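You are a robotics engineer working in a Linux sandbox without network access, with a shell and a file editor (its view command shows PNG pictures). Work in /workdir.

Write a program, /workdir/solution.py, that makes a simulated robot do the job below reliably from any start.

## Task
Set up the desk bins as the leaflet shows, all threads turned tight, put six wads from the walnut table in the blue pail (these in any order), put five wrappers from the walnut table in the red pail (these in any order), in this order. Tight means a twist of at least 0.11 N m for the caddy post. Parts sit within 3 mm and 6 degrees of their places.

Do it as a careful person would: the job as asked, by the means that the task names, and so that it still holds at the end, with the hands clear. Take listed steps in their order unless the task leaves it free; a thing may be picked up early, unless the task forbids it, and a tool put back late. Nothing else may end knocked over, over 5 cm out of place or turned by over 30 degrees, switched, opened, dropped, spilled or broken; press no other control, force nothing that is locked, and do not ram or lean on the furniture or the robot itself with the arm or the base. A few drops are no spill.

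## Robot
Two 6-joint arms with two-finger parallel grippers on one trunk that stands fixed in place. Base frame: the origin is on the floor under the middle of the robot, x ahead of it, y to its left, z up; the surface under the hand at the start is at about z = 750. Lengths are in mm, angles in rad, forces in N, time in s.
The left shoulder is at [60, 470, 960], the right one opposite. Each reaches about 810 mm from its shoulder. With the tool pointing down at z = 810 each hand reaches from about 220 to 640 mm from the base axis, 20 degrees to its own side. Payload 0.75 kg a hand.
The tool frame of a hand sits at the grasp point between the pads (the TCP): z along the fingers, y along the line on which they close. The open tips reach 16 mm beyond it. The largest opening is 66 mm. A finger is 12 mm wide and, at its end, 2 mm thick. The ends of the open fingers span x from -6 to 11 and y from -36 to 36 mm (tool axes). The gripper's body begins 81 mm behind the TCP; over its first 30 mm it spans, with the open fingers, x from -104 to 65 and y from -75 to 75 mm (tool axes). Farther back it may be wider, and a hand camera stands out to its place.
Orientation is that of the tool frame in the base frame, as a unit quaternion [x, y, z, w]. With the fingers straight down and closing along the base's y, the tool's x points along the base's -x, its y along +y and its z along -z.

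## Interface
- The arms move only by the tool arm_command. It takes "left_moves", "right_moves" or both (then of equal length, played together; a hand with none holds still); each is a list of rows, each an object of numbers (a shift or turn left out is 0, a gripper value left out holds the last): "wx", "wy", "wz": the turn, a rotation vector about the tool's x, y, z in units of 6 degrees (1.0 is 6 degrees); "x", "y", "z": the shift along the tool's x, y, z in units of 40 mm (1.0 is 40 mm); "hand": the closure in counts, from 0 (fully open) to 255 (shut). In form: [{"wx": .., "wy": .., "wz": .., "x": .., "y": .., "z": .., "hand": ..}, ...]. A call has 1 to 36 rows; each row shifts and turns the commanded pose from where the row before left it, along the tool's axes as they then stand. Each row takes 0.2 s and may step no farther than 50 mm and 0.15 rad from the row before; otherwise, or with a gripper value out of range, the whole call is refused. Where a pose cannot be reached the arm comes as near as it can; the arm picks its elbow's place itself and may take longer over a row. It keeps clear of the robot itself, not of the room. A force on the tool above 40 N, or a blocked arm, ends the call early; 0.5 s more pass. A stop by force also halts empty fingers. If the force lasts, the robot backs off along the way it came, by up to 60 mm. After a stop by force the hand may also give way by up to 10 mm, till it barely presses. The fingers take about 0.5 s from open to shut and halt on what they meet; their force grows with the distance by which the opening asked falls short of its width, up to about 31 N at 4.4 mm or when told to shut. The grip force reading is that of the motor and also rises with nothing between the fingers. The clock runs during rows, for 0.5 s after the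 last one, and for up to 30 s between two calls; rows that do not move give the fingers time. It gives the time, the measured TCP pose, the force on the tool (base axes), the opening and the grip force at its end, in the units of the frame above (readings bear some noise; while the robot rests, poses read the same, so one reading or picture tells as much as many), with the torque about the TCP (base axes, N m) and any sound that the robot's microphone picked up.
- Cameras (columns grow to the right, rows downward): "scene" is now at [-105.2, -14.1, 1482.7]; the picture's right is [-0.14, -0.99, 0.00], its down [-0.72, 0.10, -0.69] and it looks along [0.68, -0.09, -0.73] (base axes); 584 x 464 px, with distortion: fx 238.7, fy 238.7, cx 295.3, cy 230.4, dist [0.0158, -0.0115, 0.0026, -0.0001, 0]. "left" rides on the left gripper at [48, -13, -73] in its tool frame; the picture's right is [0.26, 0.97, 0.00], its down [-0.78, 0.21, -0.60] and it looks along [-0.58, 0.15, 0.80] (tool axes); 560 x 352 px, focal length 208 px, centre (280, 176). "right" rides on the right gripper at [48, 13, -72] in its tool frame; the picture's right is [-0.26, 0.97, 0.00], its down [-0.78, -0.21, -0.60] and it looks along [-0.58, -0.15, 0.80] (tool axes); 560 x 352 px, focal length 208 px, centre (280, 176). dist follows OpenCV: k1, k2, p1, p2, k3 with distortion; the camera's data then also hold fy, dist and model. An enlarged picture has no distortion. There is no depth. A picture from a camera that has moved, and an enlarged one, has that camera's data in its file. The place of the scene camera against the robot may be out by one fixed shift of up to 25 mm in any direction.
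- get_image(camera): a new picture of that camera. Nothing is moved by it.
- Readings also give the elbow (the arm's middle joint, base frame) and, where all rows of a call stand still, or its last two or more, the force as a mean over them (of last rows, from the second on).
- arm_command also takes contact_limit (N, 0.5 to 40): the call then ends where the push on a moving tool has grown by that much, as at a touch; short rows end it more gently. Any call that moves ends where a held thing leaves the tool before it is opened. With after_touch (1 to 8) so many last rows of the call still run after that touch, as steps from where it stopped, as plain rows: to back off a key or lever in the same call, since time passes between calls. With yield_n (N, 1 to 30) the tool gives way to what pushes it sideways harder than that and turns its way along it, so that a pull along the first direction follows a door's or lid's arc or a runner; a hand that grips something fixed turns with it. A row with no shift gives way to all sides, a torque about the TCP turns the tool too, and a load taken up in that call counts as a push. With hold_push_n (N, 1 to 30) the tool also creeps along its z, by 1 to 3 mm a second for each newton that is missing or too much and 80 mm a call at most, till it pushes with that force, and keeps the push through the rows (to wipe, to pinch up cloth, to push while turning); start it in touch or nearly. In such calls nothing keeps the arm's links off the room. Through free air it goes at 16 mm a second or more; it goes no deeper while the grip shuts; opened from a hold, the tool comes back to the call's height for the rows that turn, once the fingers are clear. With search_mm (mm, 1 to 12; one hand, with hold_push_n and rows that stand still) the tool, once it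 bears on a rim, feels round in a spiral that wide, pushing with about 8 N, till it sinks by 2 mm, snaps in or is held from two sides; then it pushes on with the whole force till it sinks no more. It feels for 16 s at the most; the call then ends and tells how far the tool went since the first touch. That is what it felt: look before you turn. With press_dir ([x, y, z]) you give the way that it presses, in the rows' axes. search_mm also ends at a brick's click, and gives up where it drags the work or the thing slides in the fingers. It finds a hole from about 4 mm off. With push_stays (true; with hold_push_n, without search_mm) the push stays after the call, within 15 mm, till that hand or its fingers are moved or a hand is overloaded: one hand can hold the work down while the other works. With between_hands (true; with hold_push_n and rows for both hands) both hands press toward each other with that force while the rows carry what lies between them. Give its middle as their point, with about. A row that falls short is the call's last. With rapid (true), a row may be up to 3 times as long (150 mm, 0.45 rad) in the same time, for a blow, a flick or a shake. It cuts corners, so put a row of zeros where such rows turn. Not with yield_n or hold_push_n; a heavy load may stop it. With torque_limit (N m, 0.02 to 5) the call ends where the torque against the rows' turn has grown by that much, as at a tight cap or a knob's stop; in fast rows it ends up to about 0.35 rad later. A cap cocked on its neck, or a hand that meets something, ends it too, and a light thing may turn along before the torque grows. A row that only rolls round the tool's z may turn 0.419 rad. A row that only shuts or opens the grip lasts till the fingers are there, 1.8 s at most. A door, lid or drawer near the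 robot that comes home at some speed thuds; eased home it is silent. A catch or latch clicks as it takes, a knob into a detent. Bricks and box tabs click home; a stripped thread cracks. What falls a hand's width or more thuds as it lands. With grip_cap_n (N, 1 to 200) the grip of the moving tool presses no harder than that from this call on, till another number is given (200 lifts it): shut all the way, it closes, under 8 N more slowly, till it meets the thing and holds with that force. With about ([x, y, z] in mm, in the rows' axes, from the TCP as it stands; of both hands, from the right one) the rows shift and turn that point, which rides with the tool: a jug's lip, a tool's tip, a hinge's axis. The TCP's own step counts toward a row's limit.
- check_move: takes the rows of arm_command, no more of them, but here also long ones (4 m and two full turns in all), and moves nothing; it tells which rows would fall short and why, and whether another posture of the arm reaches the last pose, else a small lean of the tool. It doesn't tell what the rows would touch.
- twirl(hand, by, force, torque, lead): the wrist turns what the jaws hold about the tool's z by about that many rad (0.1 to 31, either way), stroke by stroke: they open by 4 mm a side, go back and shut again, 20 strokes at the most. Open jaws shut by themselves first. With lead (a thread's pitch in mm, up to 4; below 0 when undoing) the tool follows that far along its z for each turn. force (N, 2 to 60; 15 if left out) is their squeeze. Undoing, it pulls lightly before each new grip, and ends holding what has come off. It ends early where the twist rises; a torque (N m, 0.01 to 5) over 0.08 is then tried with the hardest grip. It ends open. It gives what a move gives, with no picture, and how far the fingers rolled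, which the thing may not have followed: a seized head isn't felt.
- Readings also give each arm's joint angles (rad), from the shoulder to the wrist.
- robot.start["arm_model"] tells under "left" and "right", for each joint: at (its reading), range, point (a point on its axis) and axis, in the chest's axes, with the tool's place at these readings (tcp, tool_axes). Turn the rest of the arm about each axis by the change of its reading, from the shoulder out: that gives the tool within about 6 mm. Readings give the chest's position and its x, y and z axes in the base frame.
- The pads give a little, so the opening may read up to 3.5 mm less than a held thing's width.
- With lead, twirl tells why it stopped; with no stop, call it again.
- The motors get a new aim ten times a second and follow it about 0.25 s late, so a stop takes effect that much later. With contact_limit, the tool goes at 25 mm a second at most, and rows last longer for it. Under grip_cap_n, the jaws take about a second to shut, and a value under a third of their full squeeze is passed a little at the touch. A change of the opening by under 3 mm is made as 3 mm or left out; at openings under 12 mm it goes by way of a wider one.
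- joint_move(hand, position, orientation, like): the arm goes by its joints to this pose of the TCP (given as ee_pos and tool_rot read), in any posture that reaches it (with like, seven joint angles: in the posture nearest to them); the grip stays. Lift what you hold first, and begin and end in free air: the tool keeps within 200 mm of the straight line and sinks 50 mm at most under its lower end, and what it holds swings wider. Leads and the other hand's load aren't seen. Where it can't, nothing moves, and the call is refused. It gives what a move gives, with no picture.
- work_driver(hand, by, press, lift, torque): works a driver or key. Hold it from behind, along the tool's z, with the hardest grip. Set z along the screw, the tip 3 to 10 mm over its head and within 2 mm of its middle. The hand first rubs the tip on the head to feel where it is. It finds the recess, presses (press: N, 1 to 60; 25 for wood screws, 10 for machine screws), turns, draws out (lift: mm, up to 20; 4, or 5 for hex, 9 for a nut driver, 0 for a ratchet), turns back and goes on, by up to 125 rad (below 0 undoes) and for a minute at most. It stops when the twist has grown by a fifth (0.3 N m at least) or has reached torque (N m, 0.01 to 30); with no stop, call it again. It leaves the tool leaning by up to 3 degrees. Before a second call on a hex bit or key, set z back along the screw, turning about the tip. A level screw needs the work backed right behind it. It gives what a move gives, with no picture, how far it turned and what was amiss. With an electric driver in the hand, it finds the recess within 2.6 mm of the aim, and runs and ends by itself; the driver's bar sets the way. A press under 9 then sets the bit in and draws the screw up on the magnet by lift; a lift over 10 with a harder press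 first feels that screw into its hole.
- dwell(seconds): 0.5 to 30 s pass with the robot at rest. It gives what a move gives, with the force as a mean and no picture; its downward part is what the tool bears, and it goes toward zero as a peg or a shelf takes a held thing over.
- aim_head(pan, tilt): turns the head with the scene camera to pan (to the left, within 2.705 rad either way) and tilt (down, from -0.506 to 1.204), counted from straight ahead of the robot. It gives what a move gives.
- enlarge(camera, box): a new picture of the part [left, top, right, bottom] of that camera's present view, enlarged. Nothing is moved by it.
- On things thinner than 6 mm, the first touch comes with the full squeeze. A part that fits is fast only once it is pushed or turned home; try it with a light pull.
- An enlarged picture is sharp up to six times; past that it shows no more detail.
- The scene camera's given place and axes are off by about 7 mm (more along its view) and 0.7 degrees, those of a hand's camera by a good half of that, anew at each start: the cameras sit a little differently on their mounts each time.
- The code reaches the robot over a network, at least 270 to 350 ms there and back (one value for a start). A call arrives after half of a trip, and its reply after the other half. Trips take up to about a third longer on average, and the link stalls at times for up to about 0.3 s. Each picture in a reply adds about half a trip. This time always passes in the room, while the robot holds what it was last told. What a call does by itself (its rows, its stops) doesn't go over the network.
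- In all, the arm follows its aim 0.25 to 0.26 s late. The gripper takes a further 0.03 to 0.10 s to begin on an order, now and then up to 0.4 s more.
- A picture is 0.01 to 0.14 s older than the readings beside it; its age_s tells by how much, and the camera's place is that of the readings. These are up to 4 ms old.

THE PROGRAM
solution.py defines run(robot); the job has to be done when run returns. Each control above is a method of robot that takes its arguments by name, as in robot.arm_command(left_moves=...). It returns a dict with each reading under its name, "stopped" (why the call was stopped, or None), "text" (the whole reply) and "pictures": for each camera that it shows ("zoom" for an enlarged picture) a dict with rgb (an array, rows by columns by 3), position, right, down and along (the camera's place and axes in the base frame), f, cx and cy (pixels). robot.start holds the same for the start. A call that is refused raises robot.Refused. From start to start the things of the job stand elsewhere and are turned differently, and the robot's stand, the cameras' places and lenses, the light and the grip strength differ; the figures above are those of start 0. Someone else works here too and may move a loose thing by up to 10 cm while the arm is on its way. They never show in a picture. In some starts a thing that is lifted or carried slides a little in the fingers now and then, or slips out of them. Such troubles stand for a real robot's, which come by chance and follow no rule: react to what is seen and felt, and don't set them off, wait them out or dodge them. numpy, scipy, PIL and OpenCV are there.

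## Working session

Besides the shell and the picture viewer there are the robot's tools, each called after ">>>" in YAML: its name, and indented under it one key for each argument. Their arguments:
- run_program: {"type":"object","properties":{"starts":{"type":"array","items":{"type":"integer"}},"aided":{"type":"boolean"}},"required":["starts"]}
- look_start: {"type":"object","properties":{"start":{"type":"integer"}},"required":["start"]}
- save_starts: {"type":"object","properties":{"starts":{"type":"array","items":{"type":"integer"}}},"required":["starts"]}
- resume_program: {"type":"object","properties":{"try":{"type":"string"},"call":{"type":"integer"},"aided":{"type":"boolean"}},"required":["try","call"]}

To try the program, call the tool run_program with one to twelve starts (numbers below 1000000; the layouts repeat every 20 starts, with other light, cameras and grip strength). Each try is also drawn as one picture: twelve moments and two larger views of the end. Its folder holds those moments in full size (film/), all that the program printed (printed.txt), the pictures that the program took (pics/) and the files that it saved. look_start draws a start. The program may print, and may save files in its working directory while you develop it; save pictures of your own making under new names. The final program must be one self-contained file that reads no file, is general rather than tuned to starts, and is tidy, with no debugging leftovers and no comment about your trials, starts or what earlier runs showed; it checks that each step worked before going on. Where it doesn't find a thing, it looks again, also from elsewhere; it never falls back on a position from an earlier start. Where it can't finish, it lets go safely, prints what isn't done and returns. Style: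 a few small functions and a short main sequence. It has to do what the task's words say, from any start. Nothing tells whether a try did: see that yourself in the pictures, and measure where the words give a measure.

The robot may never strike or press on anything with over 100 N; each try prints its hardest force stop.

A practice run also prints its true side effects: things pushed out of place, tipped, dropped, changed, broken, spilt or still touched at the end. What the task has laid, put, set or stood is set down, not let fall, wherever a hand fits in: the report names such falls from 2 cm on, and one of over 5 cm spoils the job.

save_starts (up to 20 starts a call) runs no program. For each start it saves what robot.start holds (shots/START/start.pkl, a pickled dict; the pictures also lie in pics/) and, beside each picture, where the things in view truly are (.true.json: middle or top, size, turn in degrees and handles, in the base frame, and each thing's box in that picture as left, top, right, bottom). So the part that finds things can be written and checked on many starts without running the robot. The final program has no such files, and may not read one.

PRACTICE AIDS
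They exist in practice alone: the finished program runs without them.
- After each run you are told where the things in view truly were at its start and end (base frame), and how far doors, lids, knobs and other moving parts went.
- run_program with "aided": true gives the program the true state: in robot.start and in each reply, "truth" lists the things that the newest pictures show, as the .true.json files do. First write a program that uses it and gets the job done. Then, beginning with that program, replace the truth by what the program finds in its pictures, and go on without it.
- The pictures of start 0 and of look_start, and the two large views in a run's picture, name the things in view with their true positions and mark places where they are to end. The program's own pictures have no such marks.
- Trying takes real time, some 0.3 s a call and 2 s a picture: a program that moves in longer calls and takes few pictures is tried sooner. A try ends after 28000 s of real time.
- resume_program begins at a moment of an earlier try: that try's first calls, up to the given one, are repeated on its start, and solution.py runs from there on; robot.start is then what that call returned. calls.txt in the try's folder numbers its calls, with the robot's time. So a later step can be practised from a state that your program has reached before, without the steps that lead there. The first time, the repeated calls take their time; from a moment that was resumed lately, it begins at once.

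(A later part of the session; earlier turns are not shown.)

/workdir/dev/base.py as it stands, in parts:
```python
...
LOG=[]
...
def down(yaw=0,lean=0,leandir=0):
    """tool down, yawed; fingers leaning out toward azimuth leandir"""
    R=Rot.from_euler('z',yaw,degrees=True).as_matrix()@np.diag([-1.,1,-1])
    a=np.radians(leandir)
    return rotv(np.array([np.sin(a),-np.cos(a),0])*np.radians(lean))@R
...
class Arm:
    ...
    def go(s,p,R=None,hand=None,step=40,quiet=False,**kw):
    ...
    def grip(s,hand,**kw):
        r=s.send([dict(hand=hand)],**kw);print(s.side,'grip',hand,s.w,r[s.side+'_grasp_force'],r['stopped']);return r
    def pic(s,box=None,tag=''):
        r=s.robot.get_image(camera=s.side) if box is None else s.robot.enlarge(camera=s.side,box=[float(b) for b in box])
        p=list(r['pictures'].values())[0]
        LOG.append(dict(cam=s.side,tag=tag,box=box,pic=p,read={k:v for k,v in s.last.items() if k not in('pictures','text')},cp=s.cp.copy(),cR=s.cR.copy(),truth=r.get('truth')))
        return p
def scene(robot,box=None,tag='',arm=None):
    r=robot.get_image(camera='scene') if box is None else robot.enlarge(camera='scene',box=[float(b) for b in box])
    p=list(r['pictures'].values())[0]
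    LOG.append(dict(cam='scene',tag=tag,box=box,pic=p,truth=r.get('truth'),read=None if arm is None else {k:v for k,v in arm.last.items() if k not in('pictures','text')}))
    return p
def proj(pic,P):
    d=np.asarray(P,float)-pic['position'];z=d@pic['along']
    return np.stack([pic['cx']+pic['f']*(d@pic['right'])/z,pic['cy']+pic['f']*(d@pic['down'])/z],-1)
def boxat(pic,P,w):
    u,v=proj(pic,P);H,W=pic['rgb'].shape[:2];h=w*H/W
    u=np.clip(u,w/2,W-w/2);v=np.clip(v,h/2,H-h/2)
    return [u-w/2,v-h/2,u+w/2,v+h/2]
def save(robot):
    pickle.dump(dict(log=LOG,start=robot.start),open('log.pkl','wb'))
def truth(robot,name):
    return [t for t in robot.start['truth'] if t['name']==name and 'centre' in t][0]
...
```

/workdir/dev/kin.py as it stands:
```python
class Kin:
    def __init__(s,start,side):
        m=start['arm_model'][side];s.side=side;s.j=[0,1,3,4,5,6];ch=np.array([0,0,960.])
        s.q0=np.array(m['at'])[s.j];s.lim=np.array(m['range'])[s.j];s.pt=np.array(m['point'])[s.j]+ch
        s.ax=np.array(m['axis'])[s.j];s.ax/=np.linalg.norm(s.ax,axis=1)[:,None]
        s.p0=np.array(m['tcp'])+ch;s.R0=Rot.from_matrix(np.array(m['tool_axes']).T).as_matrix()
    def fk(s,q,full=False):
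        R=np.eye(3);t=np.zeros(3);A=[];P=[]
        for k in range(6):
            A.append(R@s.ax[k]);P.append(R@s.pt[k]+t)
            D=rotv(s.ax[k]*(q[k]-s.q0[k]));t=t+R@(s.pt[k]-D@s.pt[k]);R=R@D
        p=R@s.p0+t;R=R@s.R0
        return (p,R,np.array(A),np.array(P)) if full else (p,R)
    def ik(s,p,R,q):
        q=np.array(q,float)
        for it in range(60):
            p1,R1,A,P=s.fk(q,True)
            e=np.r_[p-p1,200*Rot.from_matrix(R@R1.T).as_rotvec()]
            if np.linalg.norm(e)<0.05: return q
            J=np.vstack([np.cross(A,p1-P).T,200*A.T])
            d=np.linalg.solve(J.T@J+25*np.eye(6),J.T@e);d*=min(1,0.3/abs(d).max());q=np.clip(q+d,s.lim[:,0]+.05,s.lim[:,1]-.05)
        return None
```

```bash
cd /workdir; cat > dev/e5.py <<'E'
def run(robot):
    L=Arm(robot,'left');A=Arm(robot,'right')
    L.go([300,500,1080],down());A.go([300,-560,1080],down())
    robot.aim_head(pan=0,tilt=0.85)
    t=truth(robot,'bin caddy');print(t)
    R=Rot.from_euler('z',t['yaw'],degrees=True).as_matrix();o=np.array(t['centre'])-[0,0,15]
    p=o+R@[80-38.5,14-38.5,0]
    yaw=t['yaw']+90+45
    A.go([p[0],p[1],1000],down(yaw),hand=110);A.go([p[0],p[1],830]);A.pic()
    r=A.go([p[0],p[1],745],contact_limit=8);print(r['text']);A.pic()
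    A.go(A.p+[0,0,6]);A.grip(255);A.pic()
    print(robot.dwell(seconds=1)['text'])
    z=A.cp.copy()
    for k in range(4):
        A.go(z+[0,0,10*(k+1)]);print(robot.dwell(seconds=1)['right_contact_force'])
    S=scene(robot);scene(robot,boxat(S,o,140))
    A.go(z)
    for k in range(4):
        A.go(A.cp+[-25,0,0],step=10)
    scene(robot,boxat(S,o-[60,0,0],140))
    A.grip(110);A.go(A.cp+[0,0,150]);A.go([300,-560,1080],down())
    scene(robot,boxat(S,o-[60,0,0],140))
    save(robot)
E
cat dev/base.py dev/kin.py dev/e5.py > solution.py
```

```text
(no output)
```

>>> run_program:
  starts: [0]
  aided: true

```text
start 0: the program ran to its end; ended at 48 s after 32 calls; force stops 0; side effects: none; picture: runs/008_start0/film.png
truly, at the start (base frame, mm): bin caddy middle [580.0, -99.0, 765.0], turned -88.0 degrees; blue pail middle [664.0, 139.0, 810.0], turned 90.0 degrees; blue sign middle [516.0, -536.0, 779.0], turned -112.0 degrees; red pail middle [629.0, -343.0, 810.0], turned 171.0 degrees; red sign middle [484.0, -523.0, 779.0], turned -112.0 degrees; caddy post middle [549.0, -549.0, 834.0], turned 68.0 degrees; carrying knob middle [599.0, 267.0, 767.0], turned -85.0 degrees; yellow pail ring middle [749.0, 300.0, 758.0], turned -24.0 degrees; green pail ring middle [684.0, -509.0, 758.0], turned 98.0 degrees; wad middle [388.0, -365.0, 763.0], turned -69.0 degrees; wad middle [368.0, 16.0, 763.0], turned -30.0 degrees; wad middle [478.0, -347.0, 763.0], turned -31.0 degrees; wad middle [297.0, -339.0, 762.0], turned -31.0 degrees; wad middle [430.0, 150.0, 761.0], turned -76.0 degrees; wad middle [348.0, 145.0, 762.0], turned 12.0 degrees; wrapper middle [702.0, -218.0, 760.0], turned 90.0 degrees
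truly, at the end (base frame, mm): bin caddy middle [495.0, -110.0, 765.0], turned -97.0 degrees; blue pail middle [664.0, 139.0, 810.0], turned 90.0 degrees; blue sign middle [516.0, -536.0, 779.0], turned -112.0 degrees; red pail middle [629.0, -343.0, 810.0], turned 171.0 degrees; red sign middle [484.0, -523.0, 779.0], turned -112.0 degrees; caddy post middle [549.0, -549.0, 834.0], turned 68.0 degrees; carrying knob middle [599.0, 267.0, 767.0], turned -85.0 degrees; yellow pail ring middle [749.0, 300.0, 758.0], turned -24.0 degrees; green pail ring middle [684.0, -509.0, 758.0], turned 98.0 degrees; wad middle [388.0, -365.0, 763.0], turned -69.0 degrees; wad middle [368.0, 16.0, 763.0], turned -30.0 degrees; wad middle [478.0, -347.0, 763.0], turned -31.0 degrees; wad middle [297.0, -339.0, 762.0], turned -31.0 degrees; wad middle [430.0, 150.0, 761.0], turned -76.0 degrees; wad middle [348.0, 145.0, 762.0], turned 12.0 degrees; wrapper middle [702.0, -218.0, 760.0], turned 90.0 degrees
e tool changed by as much as was asked; the commanded pose now lies on the row's line, as far along as the tool got
right 1 cmd [ 558.9 -139.6  781. ] err [-1.3 -1.1 -5.9] rot [-0.3  0.4  0. ] None F [-5.  -2.7 -0.8] w 37.9 t 18.2 []
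right grip 255 4.3 30.9 None
time_s: 21.8
left_ee_pos: [296.7, 501.1, 1077.7]
left_tool_rot: [-0.003, 1.0, -0.01, -0.003]
left_contact_force: [-0.5, 0.7, 0.2]
left_mean force: [-0.61, -0.02, -0.14]
left_wrist_torque: [0.03, -0.1, -0.01]
left_grip_width: 66.0
left_grasp_force: 0.1
left_joint angles: [-0.147, -0.391, 0.0, 1.904, 0.017, 1.637, -0.14]
left_elbow: [0.9, 461.2, 1260.1]
right_ee_pos: [557.2, -139.6, 775.4]
right_tool_rot: [-0.371, 0.929, -0.002, -0.001]
right_contact_force: [0.6, 0.8, -0.3]
right_mean force: [0.67, 0.8, 0.08]
right_wrist_torque: [-0.31, 0.0, 0.17]
right_grip_width: 4.2
right_grasp_force: 31.1
right_joint angles: [0.588, 1.19, 0.0, 0.518, -0.003, 1.438, -0.171]
right_elbow: [310.0, -303.1, 1016.0]
chest position: [0.2, 0.2, 960.0]
chest axes: [[1.0, 0.0, -0.0001], [0.0, 1.0, 0.0], [0.0001, 0.0, 1.0]]
head pan, tilt: [0.002, 0.848]
right 1 cmd [ 558.9 -139.6  791. ] err [ -3.2  -0.6 -14.6] rot [-0.8  0.4  1.5] None F [ 0.4  0.7 -1.5] w 4.0 t 22.9 []
[0.5, 2.0, -1.5]
right 1 cmd [ 558.9 -139.6  801. ] err [ -5.8  -1.7 -22.3] rot [-1.2  1.4  1.1] None F [ 5.6  4.3 -6.8] w 4.0 t 25.7 []
[5.8, 3.3, -7.3]
right 1 cmd [ 558.9 -139.6  811. ] err [ -8.   -4.6 -29.5] rot [-1.6  2.2  0.5] None F [ 5.5  3.8 -8.9] w 4.0 t 28.7 []
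[7.5, 5.5, -8.4]
right 1 cmd [ 558.9 -139.6  821. ] err [-10.5  -6.4 -36.9] rot [-2.   3.   0.4] None F [ 5.   3.1 -8.9] w 4.0 t 31.6 []
[6.2, 4.1, -11.4]
right 1 cmd [ 558.9 -139.6  781. ] err [-2.4 -1.3 -3.3] rot [-0.3  0.4  0.1] None F [ 3.2  2.3 -3.2] w 4.0 t 35.5 []
right 3 cmd [ 533.9 -139.6  781. ] err [ 5.4 -6.7 -5.7] rot [ 0.  -0.4  0.1] None F [13.6  7.4 -1.2] w 4.2 t 36.9 []
right 3 cmd [ 508.9 -139.6  781. ] err [ 6.7 -9.2 -5.6] rot [-0.1 -0.4 -0.1] None F [10.6  5.2  0.4] w 4.2 t 38.3 []
right 3 cmd [ 483.9 -139.6  781. ] err [ 7.7 -9.1 -5.4] rot [-0.2 -0.3 -0.6] None F [ 8.8  4.9 -1.8] w 4.0 t 39.7 []
right 3 cmd [ 458.9 -139.6  781. ] err [ 7.5 -9.  -5.6] rot [-0.2 -0.3 -0.6] None F [ 9.1  4.7 -1.9] w 4.0 t 41.2 []
right grip 110 37.0 0.2 None
right 4 cmd [ 458.9 -139.6  931. ] err [ -2.4  -3.  -11.4] rot [-1.1  0.6  0.5] None F [-0.2 -0.6 -2.1] w 37.0 t 44.6 []
right 12 cmd [ 300. -560. 1080.] err [-1.  -3.7 -7.7] rot [1.4 0.  0.1] None F [ 1.1 -0.4 -1.4] w 37.0 t 47.8 []
```

```bash
cd /workdir; python3 - <<'E'
import pickle,numpy as np
np.set_printoptions(suppress=True,precision=3,linewidth=200)
D=pickle.load(open('runs/004_start0/log.pkl','rb'))
for e in D['log'][:4]:
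    p=e['pic'];print(e['box'],{k:(v if k!='rgb' else v.shape) for k,v in p.items()})
for s in('left','right'):
    for k,v in D['start']['arm_model'][s].items(): print(s,k,v)
print([k for k in D['start']])
for s in range(20):
    st=pickle.load(open(f'shots/{s}/start.pkl','rb'));p=st['pictures']['scene'];print(s,np.array(p['position']),p['f'],p['cx'],p['cy'],st['chest position'],st['left_ee_pos'],st['right_ee_pos'],st['arm_model']['left']['point'][1])
E
cat > dev/e6.py <<'E'
def run(robot):
    L=Arm(robot,'left');A=Arm(robot,'right')
    L.go([L.cp[0],L.cp[1],max(L.cp[2],1000)],quiet=True);A.go([A.cp[0],A.cp[1],max(A.cp[2],1000)],quiet=True)
    L.go([280,520,1080],down(),quiet=True);A.go([280,-520,1080],down(),quiet=True)
    robot.aim_head(pan=0,tilt=0.85)
    S=scene(robot,tag='wide')
    u,v=proj(S,[470,0,750])
    for k in(-1,0,1): scene(robot,[u+k*140-90,v-78,u+k*140+90,v+64],tag='tile')
    T=LOG[0]['truth'] or robot.start['truth']
    for t in T:
        if 'centre' not in t: continue
        w={'bin caddy':100,'blue pail':52,'red pail':52,'caddy post':66,'carrying knob':26,'yellow pail ring':42,'green pail ring':42}.get(t['name'])
        if w: scene(robot,boxat(S,t['centre'],w),tag=t['name'])
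    save(robot)
E
cat dev/base.py dev/kin.py dev/e6.py > solution.py
```

```text
None {'position': array([-106.9,    0.1, 1479.1]), 'right': array([ 0.001, -1.   ,  0.   ]), 'down': array([-0.751, -0.001, -0.661]), 'along': array([ 0.661,  0.001, -0.751]), 'f': 238.7, 'cx': 295.3, 'cy': 230.4, 'fy': 238.7, 'dist': array([ 0.016, -0.011,  0.003, -0.   ,  0.   ]), 'model': 'radial', 'age_s': 0.035, 'rgb': (464, 584, 3)}
[np.float64(269.2911838941937), np.float64(180.97026097272126), np.float64(369.2911838941937), np.float64(260.4223157672418)] {'position': array([-106.9,    0.1, 1479.1]), 'right': array([ 0.001, -1.   ,  0.   ]), 'down': array([-0.751, -0.001, -0.661]), 'along': array([ 0.661,  0.001, -0.751]), 'f': 1389.2, 'cx': 152.4, 'cy': 287.7, 'age_s': 0.04, 'rgb': (462, 584, 3)}
[np.float64(307.5534382267248), np.float64(196.87651276424452), np.float64(367.5534382267248), np.float64(244.54774564095686)] {'position': array([-106.9,    0.1, 1479.1]), 'right': array([ 0.001, -1.   ,  0.   ]), 'down': array([-0.751, -0.001, -0.661]), 'along': array([ 0.661,  0.001, -0.751]), 'f': 2317.8, 'cx': -118.4, 'cy': 325.4, 'age_s': 0.042, 'rgb': (462, 584, 3)}
[np.float64(270.7909161013244), np.float64(196.84462464413394), np.float64(330.7909161013244), np.float64(244.51585752084628)] {'position': array([-106.9,    0.1, 1479.1]), 'right': array([ 0.001, -1.   ,  0.   ]), 'down': array([-0.751, -0.001, -0.661]), 'along': array([ 0.661,  0.001, -0.751]), 'f': 2313.7, 'cx': 238.6, 'cy': 325.6, 'age_s': 0.051, 'rgb': (462, 584, 3)}
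left at [0.99135, 0.67928, 0.0, 0.88436, 0.00279, 1.59785, 0.98541]
left range [[-3.05433, 3.05433], [-1.81514, 1.22173], [0.0, 0.0], [0.03491, 3.10669], [-3.05433, 3.05433], [-1.8326, 2.19911], [-3.05433, 3.05433]]
left point [[60.0, 470.0, -48.1], [60.0, 470.0, 0.0], [60.0, 470.0, 0.0], [188.6, 273.5, 196.0], [298.1, 106.2, 197.4], [352.8, 22.5, 198.1], [351.4, 24.1, 93.4]]
left axis [[0.0, 0.0, -1.0], [0.8368, 0.5476, 0.0], [0.0, 0.0, 0.0], [0.8368, 0.5476, 0.0], [-0.5476, 0.8367, -0.0071], [0.8368, 0.5475, -0.0028], [0.0132, -0.0151, 0.9998]]
left slides [False, False, False, False, False, False, False]
left tcp [350.3, 25.5, -1.6]
left tool_axes [[-0.9999, 0.005, 0.0125], [0.0052, 0.9999, 0.015], [-0.0124, 0.0151, -0.9998]]
right at [0.53512, -0.16074, 0.0, 1.71723, -0.00157, 1.59942, 0.53215]
right range [[-3.05433, 3.05433], [-1.81514, 1.22173], [0.0, 0.0], [0.03491, 3.10669], [-3.05433, 3.05433], [-1.8326, 2.19911], [-3.05433, 3.05433]]
right point [[60.0, -470.0, -48.0], [60.0, -470.0, 0.0], [60.0, -470.0, 0.0], [69.2, -464.5, 305.7], [241.3, -362.5, 308.5], [327.3, -311.6, 310.0], [326.1, -312.5, 205.2]]
right axis [[0.0, 0.0, 1.0], [-0.5099, 0.8602, 0.0], [0.0, 0.0, 0.0], [-0.5099, 0.8602, 0.0], [0.8601, 0.5099, 0.0144], [-0.5099, 0.8602, -0.0016], [-0.0114, -0.0087, -0.9999]]
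right slides [False, False, False, False, False, False, False]
right tcp [325.1, -313.3, 110.3]
right tool_axes [[-0.9999, -0.0021, 0.0106], [-0.0022, 1.0, -0.0086], [-0.0106, -0.0087, -0.9999]]
['stopped', 'text', 'time_s', 'left_ee_pos', 'left_tool_rot', 'left_contact_force', 'left_wrist_torque', 'left_grip_width', 'left_grasp_force', 'left_joint angles', 'left_elbow', 'right_ee_pos', 'right_tool_rot', 'right_contact_force', 'right_wrist_torque', 'right_grip_width', 'right_grasp_force', 'right_joint angles', 'right_elbow', 'chest position', 'chest axes', 'head pan, tilt', 'truth', 'pictures', 'arm_model']
0 [-105.2  -14.1 1482.7] 238.7 295.3 230.4 [0.1, 0.2, 960.0] [350.4, 25.4, 958.5] [325.2, -313.4, 1070.1] [60.0, 470.0, 0.0]
1 [-116.9   -7.5 1467.7] 295.2 295.3 230.4 [0.1, -0.1, 960.0] [283.5, 54.7, 1054.5] [430.5, -409.4, 1000.1] [60.0, 470.0, 0.0]
2 [-118.2   -9.9 1466.6] 294.0 295.3 230.4 [-0.1, 0.2, 960.1] [287.6, -12.1, 1016.6] [332.7, -329.3, 1134.8] [60.0, 470.0, 0.0]
3 [-116.1   13.1 1469.1] 293.7 295.3 230.4 [-0.1, -0.1, 960.2] [321.7, 145.5, 1057.2] [334.5, -111.6, 1018.8] [60.0, 470.0, 0.0]
4 [-119.3    9.1 1465.5] 237.4 295.3 230.4 [-0.0, 0.0, 960.0] [285.9, 35.7, 1062.2] [357.8, -215.0, 1019.5] [60.0, 470.0, 0.0]
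5 [ -99.8   14.8 1491.1] 252.2 295.3 230.4 [0.0, -0.1, 960.0] [331.0, 254.4, 1044.4] [340.4, -89.1, 1018.3] [60.0, 470.0, 0.0]
6 [-118.2  -16.3 1467.5] 305.8 295.3 230.4 [0.1, -0.1, 960.2] [350.6, 33.3, 1017.4] [347.4, -330.0, 1123.1] [60.0, 470.0, 0.0]
7 [-122.5  -10.1 1462.4] 238.5 295.3 230.4 [-0.0, -0.2, 960.0] [283.1, 57.0, 1073.1] [322.6, -264.7, 1056.4] [60.0, 470.0, 0.0]
8 [-101.9    4.6 1486.3] 254.4 295.3 230.4 [0.1, -0.1, 960.0] [265.1, 114.7, 1083.0] [322.2, -144.1, 1019.2] [60.0, 470.0, 0.0]
9 [-120.5  -21.6 1466.4] 247.0 295.3 230.4 [-0.0, -0.0, 959.9] [351.6, 23.7, 1017.1] [269.9, -227.9, 1148.0] [60.0, 470.0, 0.0]
10 [-108.5   -5.2 1477.2] 279.4 295.3 230.4 [-0.1, -0.2, 959.9] [279.5, 70.7, 1078.7] [310.4, -168.2, 1080.6] [60.0, 470.0, 0.0]
11 [-108.   -11.8 1478.5] 262.3 295.3 230.4 [0.1, -0.0, 959.9] [352.0, 16.3, 1016.5] [366.3, -326.0, 1091.8] [60.0, 470.0, 0.0]
12 [-104.2    7.5 1483.1] 268.4 295.3 230.4 [-0.0, 0.0, 960.0] [321.5, 267.3, 1070.9] [349.6, -44.7, 1017.4] [60.0, 470.0, 0.0]
13 [-122.9    0.7 1461.6] 256.5 295.3 230.4 [0.0, -0.0, 960.1] [345.3, 70.9, 1017.8] [370.4, -191.4, 1018.8] [60.0, 470.0, 0.0]
14 [-104.1   12.5 1483.8] 260.3 295.3 230.4 [0.0, -0.0, 960.0] [269.1, 105.6, 1067.4] [316.2, -157.3, 1089.4] [60.0, 470.0, 0.0]
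15 [-123.3    0.3 1461.3] 238.5 295.3 230.4 [0.1, 0.2, 960.0] [413.5, 276.3, 1042.2] [285.3, -44.6, 1044.4] [60.0, 470.0, 0.0]
16 [-110.6   -7.8 1474.8] 283.3 295.3 230.4 [-0.1, -0.1, 959.8] [321.9, 146.4, 1018.7] [308.5, -171.3, 1065.8] [60.0, 470.0, 0.0]
17 [-111.4   -1.3 1473.5] 269.5 295.3 230.4 [0.1, 0.1, 960.0] [300.7, 186.9, 1113.9] [283.9, -48.9, 1047.7] [60.0, 470.0, 0.0]
18 [-115.4    1.9 1469. ] 267.9 295.3 230.4 [-0.1, -0.2, 960.1] [346.3, 61.6, 1017.5] [347.2, -231.3, 1083.8] [60.0, 470.0, 0.0]
19 [-110.6  -15.7 1476. ] 288.0 295.3 230.4 [0.1, 0.1, 960.1] [351.6, 17.1, 1017.5] [353.9, -399.0, 1102.4] [60.0, 470.0, 0.0]
```

>>> run_program:
  starts: [20,21,22,23,24,25,26,27,28,29,30,31]
  aided: true

```text
start 20: the program ran to its end; ended at 16 s after 16 calls; force stops 0; side effects: none; picture: runs/009_start20/film.png
truly, at the start (base frame, mm): bin caddy middle [580.0, -99.0, 765.0], turned -88.0 degrees; blue pail middle [664.0, 139.0, 810.0], turned 90.0 degrees; blue sign middle [516.0, -536.0, 779.0], turned -112.0 degrees; red pail middle [629.0, -343.0, 810.0], turned 171.0 degrees; red sign middle [484.0, -523.0, 779.0], turned -112.0 degrees; caddy post middle [549.0, -549.0, 834.0], turned 68.0 degrees; carrying knob middle [599.0, 267.0, 767.0], turned -85.0 degrees; yellow pail ring middle [749.0, 300.0, 758.0], turned -24.0 degrees; green pail ring middle [684.0, -509.0, 758.0], turned 98.0 degrees; wad middle [388.0, -365.0, 763.0], turned -69.0 degrees; wad middle [368.0, 16.0, 763.0], turned -30.0 degrees; wad middle [478.0, -347.0, 763.0], turned -31.0 degrees; wad middle [297.0, -339.0, 762.0], turned -31.0 degrees; wad middle [430.0, 150.0, 761.0], turned -76.0 degrees; wad middle [348.0, 145.0, 762.0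], turned 12.0 degrees; wrapper middle [702.0, -218.0, 760.0], turned 90.0 degrees
truly, at the end (base frame, mm): bin caddy middle [580.0, -99.0, 765.0], turned -88.0 degrees; blue pail middle [664.0, 139.0, 810.0], turned 90.0 degrees; blue sign middle [516.0, -536.0, 779.0], turned -112.0 degrees; red pail middle [629.0, -343.0, 810.0], turned 171.0 degrees; red sign middle [484.0, -523.0, 779.0], turned -112.0 degrees; caddy post middle [549.0, -549.0, 834.0], turned 68.0 degrees; carrying knob middle [599.0, 267.0, 767.0], turned -85.0 degrees; yellow pail ring middle [749.0, 300.0, 758.0], turned -24.0 degrees; green pail ring middle [684.0, -509.0, 758.0], turned 98.0 degrees; wad middle [388.0, -365.0, 763.0], turned -69.0 degrees; wad middle [368.0, 16.0, 763.0], turned -30.0 degrees; wad middle [478.0, -347.0, 763.0], turned -31.0 degrees; wad middle [297.0, -339.0, 762.0], turned -31.0 degrees; wad middle [430.0, 150.0, 761.0], turned -76.0 degrees; wad middle [348.0, 145.0, 762.0], turned 12.0 degrees; wrapper middle [702.0, -218.0, 760.0], turned 90.0 degrees

start 21: the program ran to its end; ended at 14 s after 16 calls; force stops 0; side effects: none; picture: runs/009_start21/film.png
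truly, at the start (base frame, mm): bin caddy middle [630.0, -91.0, 765.0], turned -87.0 degrees; blue pail middle [647.0, 147.0, 810.0], turned 8.0 degrees; blue sign middle [504.0, -569.0, 779.0], turned -84.0 degrees; red pail middle [660.0, -368.0, 810.0], turned 101.0 degrees; red sign middle [470.0, -573.0, 779.0], turned -84.0 degrees; caddy post middle [539.0, -565.0, 834.0], turned 96.0 degrees; carrying knob middle [424.0, 258.0, 767.0], turned 85.0 degrees; yellow pail ring middle [739.0, 331.0, 758.0], turned -157.0 degrees; green pail ring middle [767.0, -543.0, 758.0], turned 145.0 degrees; wad middle [474.0, -65.0, 763.0], turned -36.0 degrees; wad middle [375.0, -2.0, 763.0], turned 25.0 degrees; wad middle [491.0, -144.0, 762.0], turned 149.0 degrees; wad middle [420.0, 357.0, 761.0], turned -63.0 degrees; wad middle [477.0, -444.0, 763.0], turned -166.0 degrees; wad middle [393.0, -548.0, 762.0], turned 8.0 degrees; wrapper middle [468.0, 175.0, 760.0], turned 178.0 degrees
truly, at the end (base frame, mm): bin caddy middle [630.0, -91.0, 765.0], turned -87.0 degrees; blue pail middle [647.0, 147.0, 810.0], turned 8.0 degrees; blue sign middle [504.0, -569.0, 779.0], turned -84.0 degrees; red pail middle [660.0, -368.0, 810.0], turned 101.0 degrees; red sign middle [470.0, -573.0, 779.0], turned -84.0 degrees; caddy post middle [539.0, -565.0, 834.0], turned 96.0 degrees; carrying knob middle [424.0, 258.0, 767.0], turned 85.0 degrees; yellow pail ring middle [739.0, 331.0, 758.0], turned -157.0 degrees; green pail ring middle [767.0, -543.0, 758.0], turned 145.0 degrees; wad middle [474.0, -65.0, 763.0], turned -36.0 degrees; wad middle [375.0, -2.0, 763.0], turned 25.0 degrees; wad middle [491.0, -144.0, 762.0], turned 149.0 degrees; wad middle [420.0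, 357.0, 761.0], turned -63.0 degrees; wad middle [477.0, -444.0, 763.0], turned -166.0 degrees; wad middle [393.0, -548.0, 762.0], turned 8.0 degrees; wrapper middle [468.0, 175.0, 760.0], turned 178.0 degrees

start 22: the program ran to its end; ended at 15 s after 16 calls; force stops 0; side effects: none; picture: runs/009_start22/film.png
truly, at the start (base frame, mm): bin caddy middle [536.0, -160.0, 765.0], turned -90.0 degrees; blue pail middle [643.0, 77.0, 810.0], turned 6.0 degrees; blue sign middle [451.0, -562.0, 779.0], turned -86.0 degrees; red pail middle [632.0, -403.0, 810.0], turned -87.0 degrees; red sign middle [416.0, -565.0, 779.0], turned -86.0 degrees; caddy post middle [486.0, -560.0, 834.0], turned 94.0 degrees; carrying knob middle [436.0, 371.0, 767.0], turned 7.0 degrees; yellow pail ring middle [583.0, 230.0, 758.0], turned -84.0 degrees; green pail ring middle [702.0, -593.0, 758.0], turned -126.0 degrees; wad middle [516.0, 385.0, 761.0], turned 166.0 degrees; wad middle [308.0, -569.0, 762.0], turned 166.0 degrees; wad middle [694.0, -207.0, 763.0], turned 60.0 degrees; wad middle [309.0, 269.0, 762.0], turned 42.0 degrees; wad middle [429.0, 57.0, 763.0], turned 91.0 degrees; wad middle [506.0, -373.0, 763.0], turned -177.0 degrees; wrapper middle [321.0, -173.0, 760.0], turned 150.0 degrees
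truly, at the end (base frame, mm): bin caddy middle [536.0, -160.0, 765.0], turned -90.0 degrees; blue pail middle [643.0, 77.0, 810.0], turned 6.0 degrees; blue sign middle [451.0, -562.0, 779.0], turned -86.0 degrees; red pail middle [632.0, -403.0, 810.0], turned -87.0 degrees; red sign middle [416.0, -565.0, 779.0], turned -86.0 degrees; caddy post middle [486.0, -560.0, 834.0], turned 94.0 degrees; carrying knob middle [436.0, 371.0, 767.0], turned 7.0 degrees; yellow pail ring middle [583.0, 230.0, 758.0], turned -84.0 degrees; green pail ring middle [702.0, -593.0, 758.0], turned -126.0 degrees; wad middle [516.0, 385.0, 761.0], turned 166.0 degrees; wad middle [308.0, -569.0, 762.0], turned 166.0 degrees; wad middle [694.0, -207.0, 763.0], turned 60.0 degrees; wad middle [309.0, 269.0, 762.0], turned 42.0 degrees; wad middle [429.0, 57.0, 763.0], turned 91.0 degrees; wad middle [506.0, -373.0, 763.0], turned -177.0 degrees; wrapper middle [321.0, -173.0, 760.0], turned 150.0 degrees

start 23: the program ran to its end; ended at 15 s after 16 calls; force stops 0; side effects: none; picture: runs/009_start23/film.png
truly, at the start (base frame, mm): bin caddy middle [616.0, 103.0, 765.0], turned -85.0 degrees; blue pail middle [640.0, 370.0, 810.0], turned -84.0 degrees; blue sign middle [485.0, -315.0, 779.0], turned -90.0 degrees; red pail middle [687.0, -163.0, 810.0], turned -101.0 degrees; red sign middle [450.0, -315.0, 779.0], turned -90.0 degrees; caddy post middle [520.0, -315.0, 834.0], turned 90.0 degrees; carrying knob middle [576.0, 491.0, 767.0], turned -90.0 degrees; yellow pail ring middle [767.0, 570.0, 758.0], turned -134.0 degrees; green pail ring middle [687.0, -332.0, 758.0], turned -107.0 degrees; wad middle [535.0, 302.0, 763.0], turned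 -100.0 degrees; wad middle [294.0, 55.0, 763.0], turned 72.0 degrees; wad middle [569.0, -139.0, 763.0], turned -7.0 degrees; wad middle [387.0, 314.0, 762.0], turned 172.0 degrees; wad middle [435.0, 398.0, 761.0], turned -159.0 degrees; wad middle [274.0, -313.0, 762.0], turned -61.0 degrees; wrapper middle [448.0, 513.0, 760.0], turned -126.0 degrees
truly, at the end (base frame, mm): bin caddy middle [616.0, 103.0, 765.0], turned -85.0 degrees; blue pail middle [640.0, 370.0, 810.0], turned -84.0 degrees; blue sign middle [485.0, -315.0, 779.0], turned -90.0 degrees; red pail middle [687.0, -163.0, 810.0], turned -101.0 degrees; red sign middle [450.0, -315.0, 779.0], turned -90.0 degrees; caddy post middle [520.0, -315.0, 834.0], turned 90.0 degrees; carrying knob middle [576.0, 491.0, 767.0], turned -90.0 degrees; yellow pail ring middle [767.0, 570.0, 758.0], turned -134.0 degrees; green pail ring middle [687.0, -332.0, 758.0], turned -107.0 degrees; wad middle [535.0, 302.0, 763.0], turned -100.0 degrees; wad middle [294.0, 55.0, 763.0], turned 72.0 degrees; wad middle [569.0, -139.0, 763.0], turned -7.0 degrees; wad middle [387.0, 314.0, 762.0], turned 172.0 degrees; wad middle [435.0, 398.0, 761.0], turned -159.0 degrees; wad middle [274.0, -313.0, 762.0], turned -61.0 degrees; wrapper middle [448.0, 513.0, 760.0], turned -126.0 degrees

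start 24: the program ran to its end; ended at 14 s after 16 calls; force stops 0; side effects: none; picture: runs/009_start24/film.png
truly, at the start (base frame, mm): bin caddy middle [576.0, -62.0, 765.0], turned 78.0 degrees; blue pail middle [616.0, 179.0, 810.0], turned -95.0 degrees; blue sign middle [469.0, -429.0, 779.0], turned -90.0 degrees; red pail middle [603.0, -310.0, 810.0], turned -94.0 degrees; red sign middle [434.0, -429.0, 779.0], turned -90.0 degrees; caddy post middle [504.0, -429.0, 834.0], turned 90.0 degrees; carrying knob middle [520.0, 459.0, 767.0], turned 32.0 degrees; yellow pail ring middle [763.0, 373.0, 758.0], turned -18.0 degrees; green pail ring middle [718.0, -512.0, 758.0], turned 29.0 degrees; wad middle [495.0, 191.0, 762.0], turned -63.0 degrees; wad middle [411.0, -18.0, 761.0], turned 5.0 degrees; wad middle [346.0, -344.0, 762.0], turned -51.0 degrees; wad middle [265.0, -23.0, 763.0], turned -37.0 degrees; wad middle [388.0, 165.0, 763.0], turned -158.0 degrees; wad middle [466.0, -323.0, 763.0], turned 141.0 degrees; wrapper middle [393.0, -113.0, 760.0], turned 159.0 degrees
truly, at the end (base frame, mm): bin caddy middle [576.0, -62.0, 765.0], turned 78.0 degrees; blue pail middle [616.0, 179.0, 810.0], turned -95.0 degrees; blue sign middle [469.0, -429.0, 779.0], turned -90.0 degrees; red pail middle [603.0, -310.0, 810.0], turned -94.0 degrees; red sign middle [434.0, -429.0, 779.0], turned -90.0 degrees; caddy post middle [504.0, -429.0, 834.0], turned 90.0 degrees; carrying knob middle [520.0, 459.0, 767.0], turned 32.0 degrees; yellow pail ring middle [763.0, 373.0, 758.0], turned -18.0 degrees; green pail ring middle [718.0, -512.0, 758.0], turned 29.0 degrees; wad middle [495.0, 191.0, 762.0], turned -63.0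 degrees; wad middle [411.0, -18.0, 761.0], turned 5.0 degrees; wad middle [346.0, -344.0, 762.0], turned -51.0 degrees; wad middle [265.0, -23.0, 763.0], turned -37.0 degrees; wad middle [388.0, 165.0, 763.0], turned -158.0 degrees; wad middle [466.0, -323.0, 763.0], turned 141.0 degrees; wrapper middle [393.0, -113.0, 760.0], turned 159.0 degrees

start 25: the program ran to its end; ended at 16 s after 16 calls; force stops 0; side effects: none; picture: runs/009_start25/film.png
truly, at the start (base frame, mm): bin caddy middle [514.0, 153.0, 765.0], turned -85.0 degrees; blue pail middle [628.0, 412.0, 810.0], turned -114.0 degrees; blue sign middle [377.0, -298.0, 779.0], turned -112.0 degrees; red pail middle [602.0, -98.0, 810.0], turned -178.0 degrees; red sign middle [345.0, -285.0, 779.0], turned -112.0 degrees; caddy post middle [410.0, -311.0, 834.0], turned 68.0 degrees; carrying knob middle [511.0, 457.0, 767.0], turned -2.0 degrees; yellow pail ring middle [669.0, 640.0, 758.0], turned 74.0 degrees; green pail ring middle [730.0, -356.0, 758.0], turned 54.0 degrees; wad middle [424.0, 503.0, 761.0], turned 179.0 degrees; wad middle [683.0, 131.0, 763.0], turned -179.0 degrees; wad middle [301.0, -116.0, 763.0], turned -57.0 degrees; wad middle [409.0, -102.0, 762.0], turned -87.0 degrees; wad middle [374.0, 84.0, 763.0], turned -53.0 degrees; wad middle [280.0, 174.0, 762.0], turned 161.0 degrees; wrapper middle [727.0, -219.0, 760.0], turned 16.0 degrees
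truly, at the end (base frame, mm): bin caddy middle [514.0, 153.0, 765.0], turned -85.0 degrees; blue pail middle [628.0, 412.0, 810.0], turned -114.0 degrees; blue sign middle [377.0, -298.0, 779.0], turned -112.0 degrees; red pail middle [602.0, -98.0, 810.0], turned -178.0 degrees; red sign middle [345.0, -285.0, 779.0], turned -112.0 degrees; caddy post middle [410.0, -311.0, 834.0], turned 68.0 degrees; carrying knob middle [511.0, 457.0, 767.0], turned -2.0 degrees; yellow pail ring middle [669.0, 640.0, 758.0], turned 74.0 degrees; green pail ring middle [730.0, -356.0, 758.0], turned 54.0 degrees; wad middle [424.0, 503.0, 761.0], turned 179.0 degrees; wad middle [683.0, 131.0, 763.0], turned -179.0 degrees; wad middle [301.0, -116.0, 763.0], turned -57.0 degrees; wad middle [409.0, -102.0, 762.0], turned -87.0 degrees; wad middle [374.0, 84.0, 763.0], turned -53.0 degrees; wad middle [280.0, 174.0, 762.0], turned 161.0 degrees; wrapper middle [727.0, -219.0, 760.0], turned 16.0 degrees

start 26: the program ran to its end; ended at 15 s after 16 calls; force stops 0; side effects: none; picture: runs/009_start26/film.png
truly, at the start (base frame, mm): bin caddy middle [537.0, -57.0, 765.0], turned -89.0 degrees; blue pail middle [599.0, 182.0, 810.0], turned -94.0 degrees; blue sign middle [424.0, -507.0, 779.0], turned -109.0 degrees; red pail middle [665.0, -346.0, 810.0], turned -93.0 degrees; red sign middle [391.0, -495.0, 779.0], turned -109.0 degrees; caddy post middle [458.0, -518.0, 834.0], turned 71.0 degrees; carrying knob middle [568.0, 295.0, 767.0], turned 88.0 degrees; yellow pail ring middle [615.0, 453.0, 758.0], turned 149.0 degrees; green pail ring middle [673.0, -549.0, 758.0], turned -168.0 degrees; wad middle [673.0, -130.0, 762.0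], turned 105.0 degrees; wad middle [409.0, -277.0, 762.0], turned -145.0 degrees; wad middle [305.0, -287.0, 763.0], turned 164.0 degrees; wad middle [346.0, 339.0, 763.0], turned -81.0 degrees; wad middle [272.0, 10.0, 761.0], turned 76.0 degrees; wad middle [320.0, -168.0, 763.0], turned 167.0 degrees; wrapper middle [361.0, 130.0, 760.0], turned -18.0 degrees
truly, at the end (base frame, mm): bin caddy middle [537.0, -57.0, 765.0], turned -89.0 degrees; blue pail middle [599.0, 182.0, 810.0], turned -94.0 degrees; blue sign middle [424.0, -507.0, 779.0], turned -109.0 degrees; red pail middle [665.0, -346.0, 810.0], turned -93.0 degrees; red sign middle [391.0, -495.0, 779.0], turned -109.0 degrees; caddy post middle [458.0, -518.0, 834.0], turned 71.0 degrees; carrying knob middle [568.0, 295.0, 767.0], turned 88.0 degrees; yellow pail ring middle [615.0, 453.0, 758.0], turned 149.0 degrees; green pail ring middle [673.0, -549.0, 758.0], turned -168.0 degrees; wad middle [673.0, -130.0, 762.0], turned 105.0 degrees; wad middle [409.0, -277.0, 762.0], turned -145.0 degrees; wad middle [305.0, -287.0, 763.0], turned 164.0 degrees; wad middle [346.0, 339.0, 763.0], turned -81.0 degrees; wad middle [272.0, 10.0, 761.0], turned 76.0 degrees; wad middle [320.0, -168.0, 763.0], turned 167.0 degrees; wrapper middle [361.0, 130.0, 760.0], turned -18.0 degrees

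start 27: the program ran to its end; ended at 15 s after 16 calls; force stops 0; side effects: none; picture: runs/009_start27/film.png
truly, at the start (base frame, mm): bin caddy middle [610.0, -118.0, 765.0], turned -90.0 degrees; blue pail middle [613.0, 124.0, 810.0], turned -83.0 degrees; blue sign middle [416.0, -510.0, 779.0], turned -65.0 degrees; red pail middle [559.0, -351.0, 810.0], turned 179.0 degrees; red sign middle [384.0, -525.0, 779.0], turned -65.0 degrees; caddy post middle [448.0, -495.0, 834.0], turned 115.0 degrees; carrying knob middle [292.0, -16.0, 767.0], turned 162.0 degrees; yellow pail ring middle [744.0, 298.0, 758.0], turned 163.0 degrees; green pail ring middle [685.0, -541.0, 758.0], turned 146.0 degrees; wad middle [371.0, 25.0, 763.0], turned 140.0 degrees; wad middle [422.0, 138.0, 763.0], turned -146.0 degrees; wad middle [310.0, -293.0, 763.0], turned 75.0 degrees; wad middle [392.0, 293.0, 762.0], turned -84.0 degrees; wad middle [489.0, 64.0, 761.0], turned -12.0 degrees; wad middle [439.0, -301.0, 762.0], turned -151.0 degrees; wrapper middle [459.0, -158.0, 760.0], turned -77.0 degrees
truly, at the end (base frame, mm): bin caddy middle [610.0, -118.0, 765.0], turned -90.0 degrees; blue pail middle [613.0, 124.0, 810.0], turned -83.0 degrees; blue sign middle [416.0, -510.0, 779.0], turned -65.0 degrees; red pail middle [559.0, -351.0, 810.0], turned 179.0 degrees; red sign middle [384.0, -525.0, 779.0], turned -65.0 degrees; caddy post middle [448.0, -495.0, 834.0], turned 115.0 degrees; carrying knob middle [292.0, -16.0, 767.0], turned 162.0 degrees; yellow pail ring middle [744.0, 298.0, 758.0], turned 163.0 degrees; green pail ring middle [685.0, -541.0, 758.0], turned 146.0 degrees; wad middle [371.0, 25.0, 763.0],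 turned 140.0 degrees; wad middle [422.0, 138.0, 763.0], turned -146.0 degrees; wad middle [310.0, -293.0, 763.0], turned 75.0 degrees; wad middle [392.0, 293.0, 762.0], turned -84.0 degrees; wad middle [489.0, 64.0, 761.0], turned -12.0 degrees; wad middle [439.0, -301.0, 762.0], turned -151.0 degrees; wrapper middle [459.0, -158.0, 760.0], turned -77.0 degrees

start 28: the program ran to its end; ended at 14 s after 16 calls; force stops 0; side effects: none; picture: runs/009_start28/film.png
truly, at the start (base frame, mm): bin caddy middle [543.0, 66.0, 765.0], turned -92.0 degrees; blue pail middle [627.0, 370.0, 810.0], turned -75.0 degrees; blue sign middle [508.0, -359.0, 779.0], turned -100.0 degrees; red pail middle [672.0, -171.0, 810.0], turned -88.0 degrees; red sign middle [473.0, -353.0, 779.0], turned -100.0 degrees; caddy post middle [542.0, -365.0, 834.0], turned 80.0 degrees; carrying knob middle [519.0, 256.0, 767.0], turned 97.0 degrees; yellow pail ring middle [689.0, 575.0, 758.0], turned -68.0 degrees; green pail ring middle [709.0, -332.0, 758.0], turned -171.0 degrees; wad middle [349.0, -28.0, 763.0], turned -51.0 degrees; wad middle [314.0, -171.0, 762.0], turned 49.0 degrees; wad middle [385.0, 81.0, 762.0], turned -55.0 degrees; wad middle [440.0, 399.0, 761.0], turned -155.0 degrees; wad middle [677.0, 164.0, 763.0], turned -98.0 degrees; wad middle [451.0, -194.0, 763.0], turned -12.0 degrees; wrapper middle [415.0, 254.0, 760.0], turned -86.0 degrees
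truly, at the end (base frame, mm): bin caddy middle [543.0, 66.0, 765.0], turned -92.0 degrees; blue pail middle [627.0, 370.0, 810.0], turned -75.0 degrees; blue sign middle [508.0, -359.0, 779.0], turned -100.0 degrees; red pail middle [672.0, -171.0, 810.0], turned -88.0 degrees; red sign middle [473.0, -353.0, 779.0], turned -100.0 degrees; caddy post middle [542.0, -365.0, 834.0], turned 80.0 degrees; carrying knob middle [519.0, 256.0, 767.0], turned 97.0 degrees; yellow pail ring middle [689.0, 575.0, 758.0], turned -68.0 degrees; green pail ring middle [709.0, -332.0, 758.0], turned -171.0 degrees; wad middle [349.0, -28.0, 763.0], turned -51.0 degrees; wad middle [314.0, -171.0, 762.0], turned 49.0 degrees; wad middle [385.0, 81.0, 762.0], turned -55.0 degrees; wad middle [440.0, 399.0, 761.0], turned -155.0 degrees; wad middle [677.0, 164.0, 763.0], turned -98.0 degrees; wad middle [451.0, -194.0, 763.0], turned -12.0 degrees; wrapper middle [415.0, 254.0, 760.0], turned -86.0 degrees

start 29: the program ran to its end; ended at 14 s after 16 calls; force stops 0; side effects: none; picture: runs/009_start29/film.png
truly, at the start (base frame, mm): bin caddy middle [536.0, -60.0, 765.0], turned -90.0 degrees; blue pail middle [635.0, 189.0, 810.0], turned -104.0 degrees; blue sign middle [433.0, -468.0, 779.0], turned -95.0 degrees; red pail middle [517.0, -298.0, 810.0], turned -180.0 degrees; red sign middle [398.0, -465.0, 779.0], turned -95.0 degrees; caddy post middle [468.0, -471.0, 834.0], turned 85.0 degrees; carrying knob middle [425.0, 330.0, 767.0], turned -28.0 degrees; yellow pail ring middle [674.0, 392.0, 758.0], turned 171.0 degrees; green pail ring middle [719.0, -498.0, 758.0], turned -17.0 degrees; wad middle [419.0, -94.0, 763.0],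 turned -126.0 degrees; wad middle [299.0, 84.0, 761.0], turned 179.0 degrees; wad middle [252.0, -340.0, 763.0], turned 121.0 degrees; wad middle [481.0, -569.0, 762.0], turned -80.0 degrees; wad middle [316.0, -4.0, 762.0], turned -74.0 degrees; wad middle [412.0, 20.0, 763.0], turned -158.0 degrees; wrapper middle [384.0, -199.0, 760.0], turned 1.0 degrees
truly, at the end (base frame, mm): bin caddy middle [536.0, -60.0, 765.0], turned -90.0 degrees; blue pail middle [635.0, 189.0, 810.0], turned -104.0 degrees; blue sign middle [433.0, -468.0, 779.0], turned -95.0 degrees; red pail middle [517.0, -298.0, 810.0], turned -180.0 degrees; red sign middle [398.0, -465.0, 779.0], turned -95.0 degrees; caddy post middle [468.0, -471.0, 834.0], turned 85.0 degrees; carrying knob middle [425.0, 330.0, 767.0], turned -28.0 degrees; yellow pail ring middle [674.0, 392.0, 758.0], turned 171.0 degrees; green pail ring middle [719.0, -498.0, 758.0], turned -17.0 degrees; wad middle [419.0, -94.0, 763.0], turned -126.0 degrees; wad middle [299.0, 84.0, 761.0], turned 179.0 degrees; wad middle [252.0, -340.0, 763.0], turned 121.0 degrees; wad middle [481.0, -569.0, 762.0], turned -80.0 degrees; wad middle [316.0, -4.0, 762.0], turned -74.0 degrees; wad middle [412.0, 20.0, 763.0], turned -158.0 degrees; wrapper middle [384.0, -199.0, 760.0], turned 1.0 degrees

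start 30: the program ran to its end; ended at 14 s after 16 calls; force stops 0; side effects: none; picture: runs/009_start30/film.png
truly, at the start (base frame, mm): bin caddy middle [569.0, -34.0, 765.0], turned -84.0 degrees; blue pail middle [620.0, 235.0, 810.0], turned 38.0 degrees; blue sign middle [350.0, -390.0, 779.0], turned -75.0 degrees; red pail middle [602.0, -286.0, 810.0], turned -87.0 degrees; red sign middle [316.0, -399.0, 779.0], turned -75.0 degrees; caddy post middle [384.0, -381.0, 834.0], turned 105.0 degrees; carrying knob middle [294.0, 415.0, 767.0], turned -42.0 degrees; yellow pail ring middle [690.0, 446.0, 758.0], turned 16.0 degrees; green pail ring middle [593.0, -465.0, 758.0], turned -36.0 degrees; wad middle [484.0, 176.0, 762.0], turned 36.0 degrees; wad middle [354.0, -129.0, 763.0], turned 28.0 degrees; wad middle [440.0, -117.0, 763.0], turned -72.0 degrees; wad middle [374.0, 73.0, 763.0], turned 152.0 degrees; wad middle [293.0, 68.0, 762.0], turned -62.0 degrees; wad middle [327.0, 335.0, 761.0], turned 158.0 degrees; wrapper middle [469.0, -275.0, 760.0], turned 2.0 degrees
truly, at the end (base frame, mm): bin caddy middle [569.0, -34.0, 765.0], turned -84.0 degrees; blue pail middle [620.0, 235.0, 810.0], turned 38.0 degrees; blue sign middle [350.0, -390.0, 779.0], turned -75.0 degrees; red pail middle [602.0, -286.0, 810.0], turned -87.0 degrees; red sign middle [316.0, -399.0, 779.0], turned -75.0 degrees; caddy post middle [384.0, -381.0, 834.0], turned 105.0 degrees; carrying knob middle [294.0, 415.0, 767.0], turned -42.0 degrees; yellow pail ring middle [690.0, 446.0, 758.0], turned 16.0 degrees; green pail ring middle [593.0, -465.0, 758.0], turned -36.0 degrees; wad middle [484.0, 176.0, 762.0], turned 36.0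 degrees; wad middle [354.0, -129.0, 763.0], turned 28.0 degrees; wad middle [440.0, -117.0, 763.0], turned -72.0 degrees; wad middle [374.0, 73.0, 763.0], turned 152.0 degrees; wad middle [293.0, 68.0, 762.0], turned -62.0 degrees; wad middle [327.0, 335.0, 761.0], turned 158.0 degrees; wrapper middle [469.0, -275.0, 760.0], turned 2.0 degrees

start 31: the program ran to its end; ended at 14 s after 16 calls; force stops 0; side effects: none; picture: runs/009_start31/film.png
truly, at the start (base frame, mm): bin caddy middle [597.0, -102.0, 765.0], turned -102.0 degrees; blue pail middle [662.0, 147.0, 810.0], turned -92.0 degrees; blue sign middle [492.0, -552.0, 779.0], turned -91.0 degrees; red pail middle [748.0, -345.0, 810.0], turned 3.0 degrees; red sign middle [457.0, -551.0, 779.0], turned -91.0 degrees; caddy post middle [527.0, -553.0, 834.0], turned 89.0 degrees; carrying knob middle [491.0, 274.0, 767.0], turned 58.0 degrees; yellow pail ring middle [736.0, 311.0, 758.0], turned 7.0 degrees; green pail ring middle [720.0, -522.0, 758.0], turned 152.0 degrees; wad middle [487.0, -441.0, 763.0], turned -136.0 degrees; wad middle [458.0, -199.0, 762.0], turned -91.0 degrees; wad middle [481.0, 124.0, 761.0], turned -79.0 degrees; wad middle [278.0, -391.0, 763.0], turned -36.0 degrees; wad middle [423.0, -305.0, 762.0], turned -68.0 degrees; wad middle [324.0, 41.0, 763.0], turned 61.0 degrees; wrapper middle [385.0, -423.0, 760.0], turned 162.0 degrees
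truly, at the end (base frame, mm): bin caddy middle [597.0, -102.0, 765.0], turned -102.0 degrees; blue pail middle [662.0, 147.0, 810.0], turned -92.0 degrees; blue sign middle [492.0, -552.0, 779.0], turned -91.0 degrees; red pail middle [748.0, -345.0, 810.0], turned 3.0 degrees; red sign middle [457.0, -551.0, 779.0], turned -91.0 degrees; caddy post middle [527.0, -553.0, 834.0], turned 89.0 degrees; carrying knob middle [491.0, 274.0, 767.0], turned 58.0 degrees; yellow pail ring middle [736.0, 311.0, 758.0], turned 7.0 degrees; green pail ring middle [720.0, -522.0, 758.0], turned 152.0 degrees; wad middle [487.0, -441.0, 763.0], turned -136.0 degrees; wad middle [458.0, -199.0, 762.0], turned -91.0 degrees; wad middle [481.0, 124.0, 761.0], turned -79.0 degrees; wad middle [278.0, -391.0, 763.0], turned -36.0 degrees; wad middle [423.0, -305.0, 762.0], turned -68.0 degrees; wad middle [324.0, 41.0, 763.0], turned 61.0 degrees; wrapper middle [385.0, -423.0, 760.0], turned 162.0 degrees
```

```bash
ls /workdir/runs
```

```text
001_start0
003_start0
004_start0
005_start13
005_start9
006_start13
007_start0
008_start0
009_start20
009_start21
009_start22
009_start23
009_start24
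009_start25
009_start26
009_start27
009_start28
009_start29
009_start30
009_start31
```

```bash
cd /workdir; python3 - <<'E'
import pickle,numpy as np,cv2
rows=[]
for s in range(20,32):
    L=pickle.load(open(f'runs/009_start{s}/log.pkl','rb'))['log']
    rows.append(np.hstack([cv2.resize(e['pic']['rgb'][:,:,::-1],(330,260),interpolation=cv2.INTER_AREA) for e in L if e['tag']=='tile']))
cv2.imwrite('/tmp/m.png',np.hstack([np.vstack(rows[:6]),np.vstack(rows[6:])]))
E
```

```text
(no output)
```

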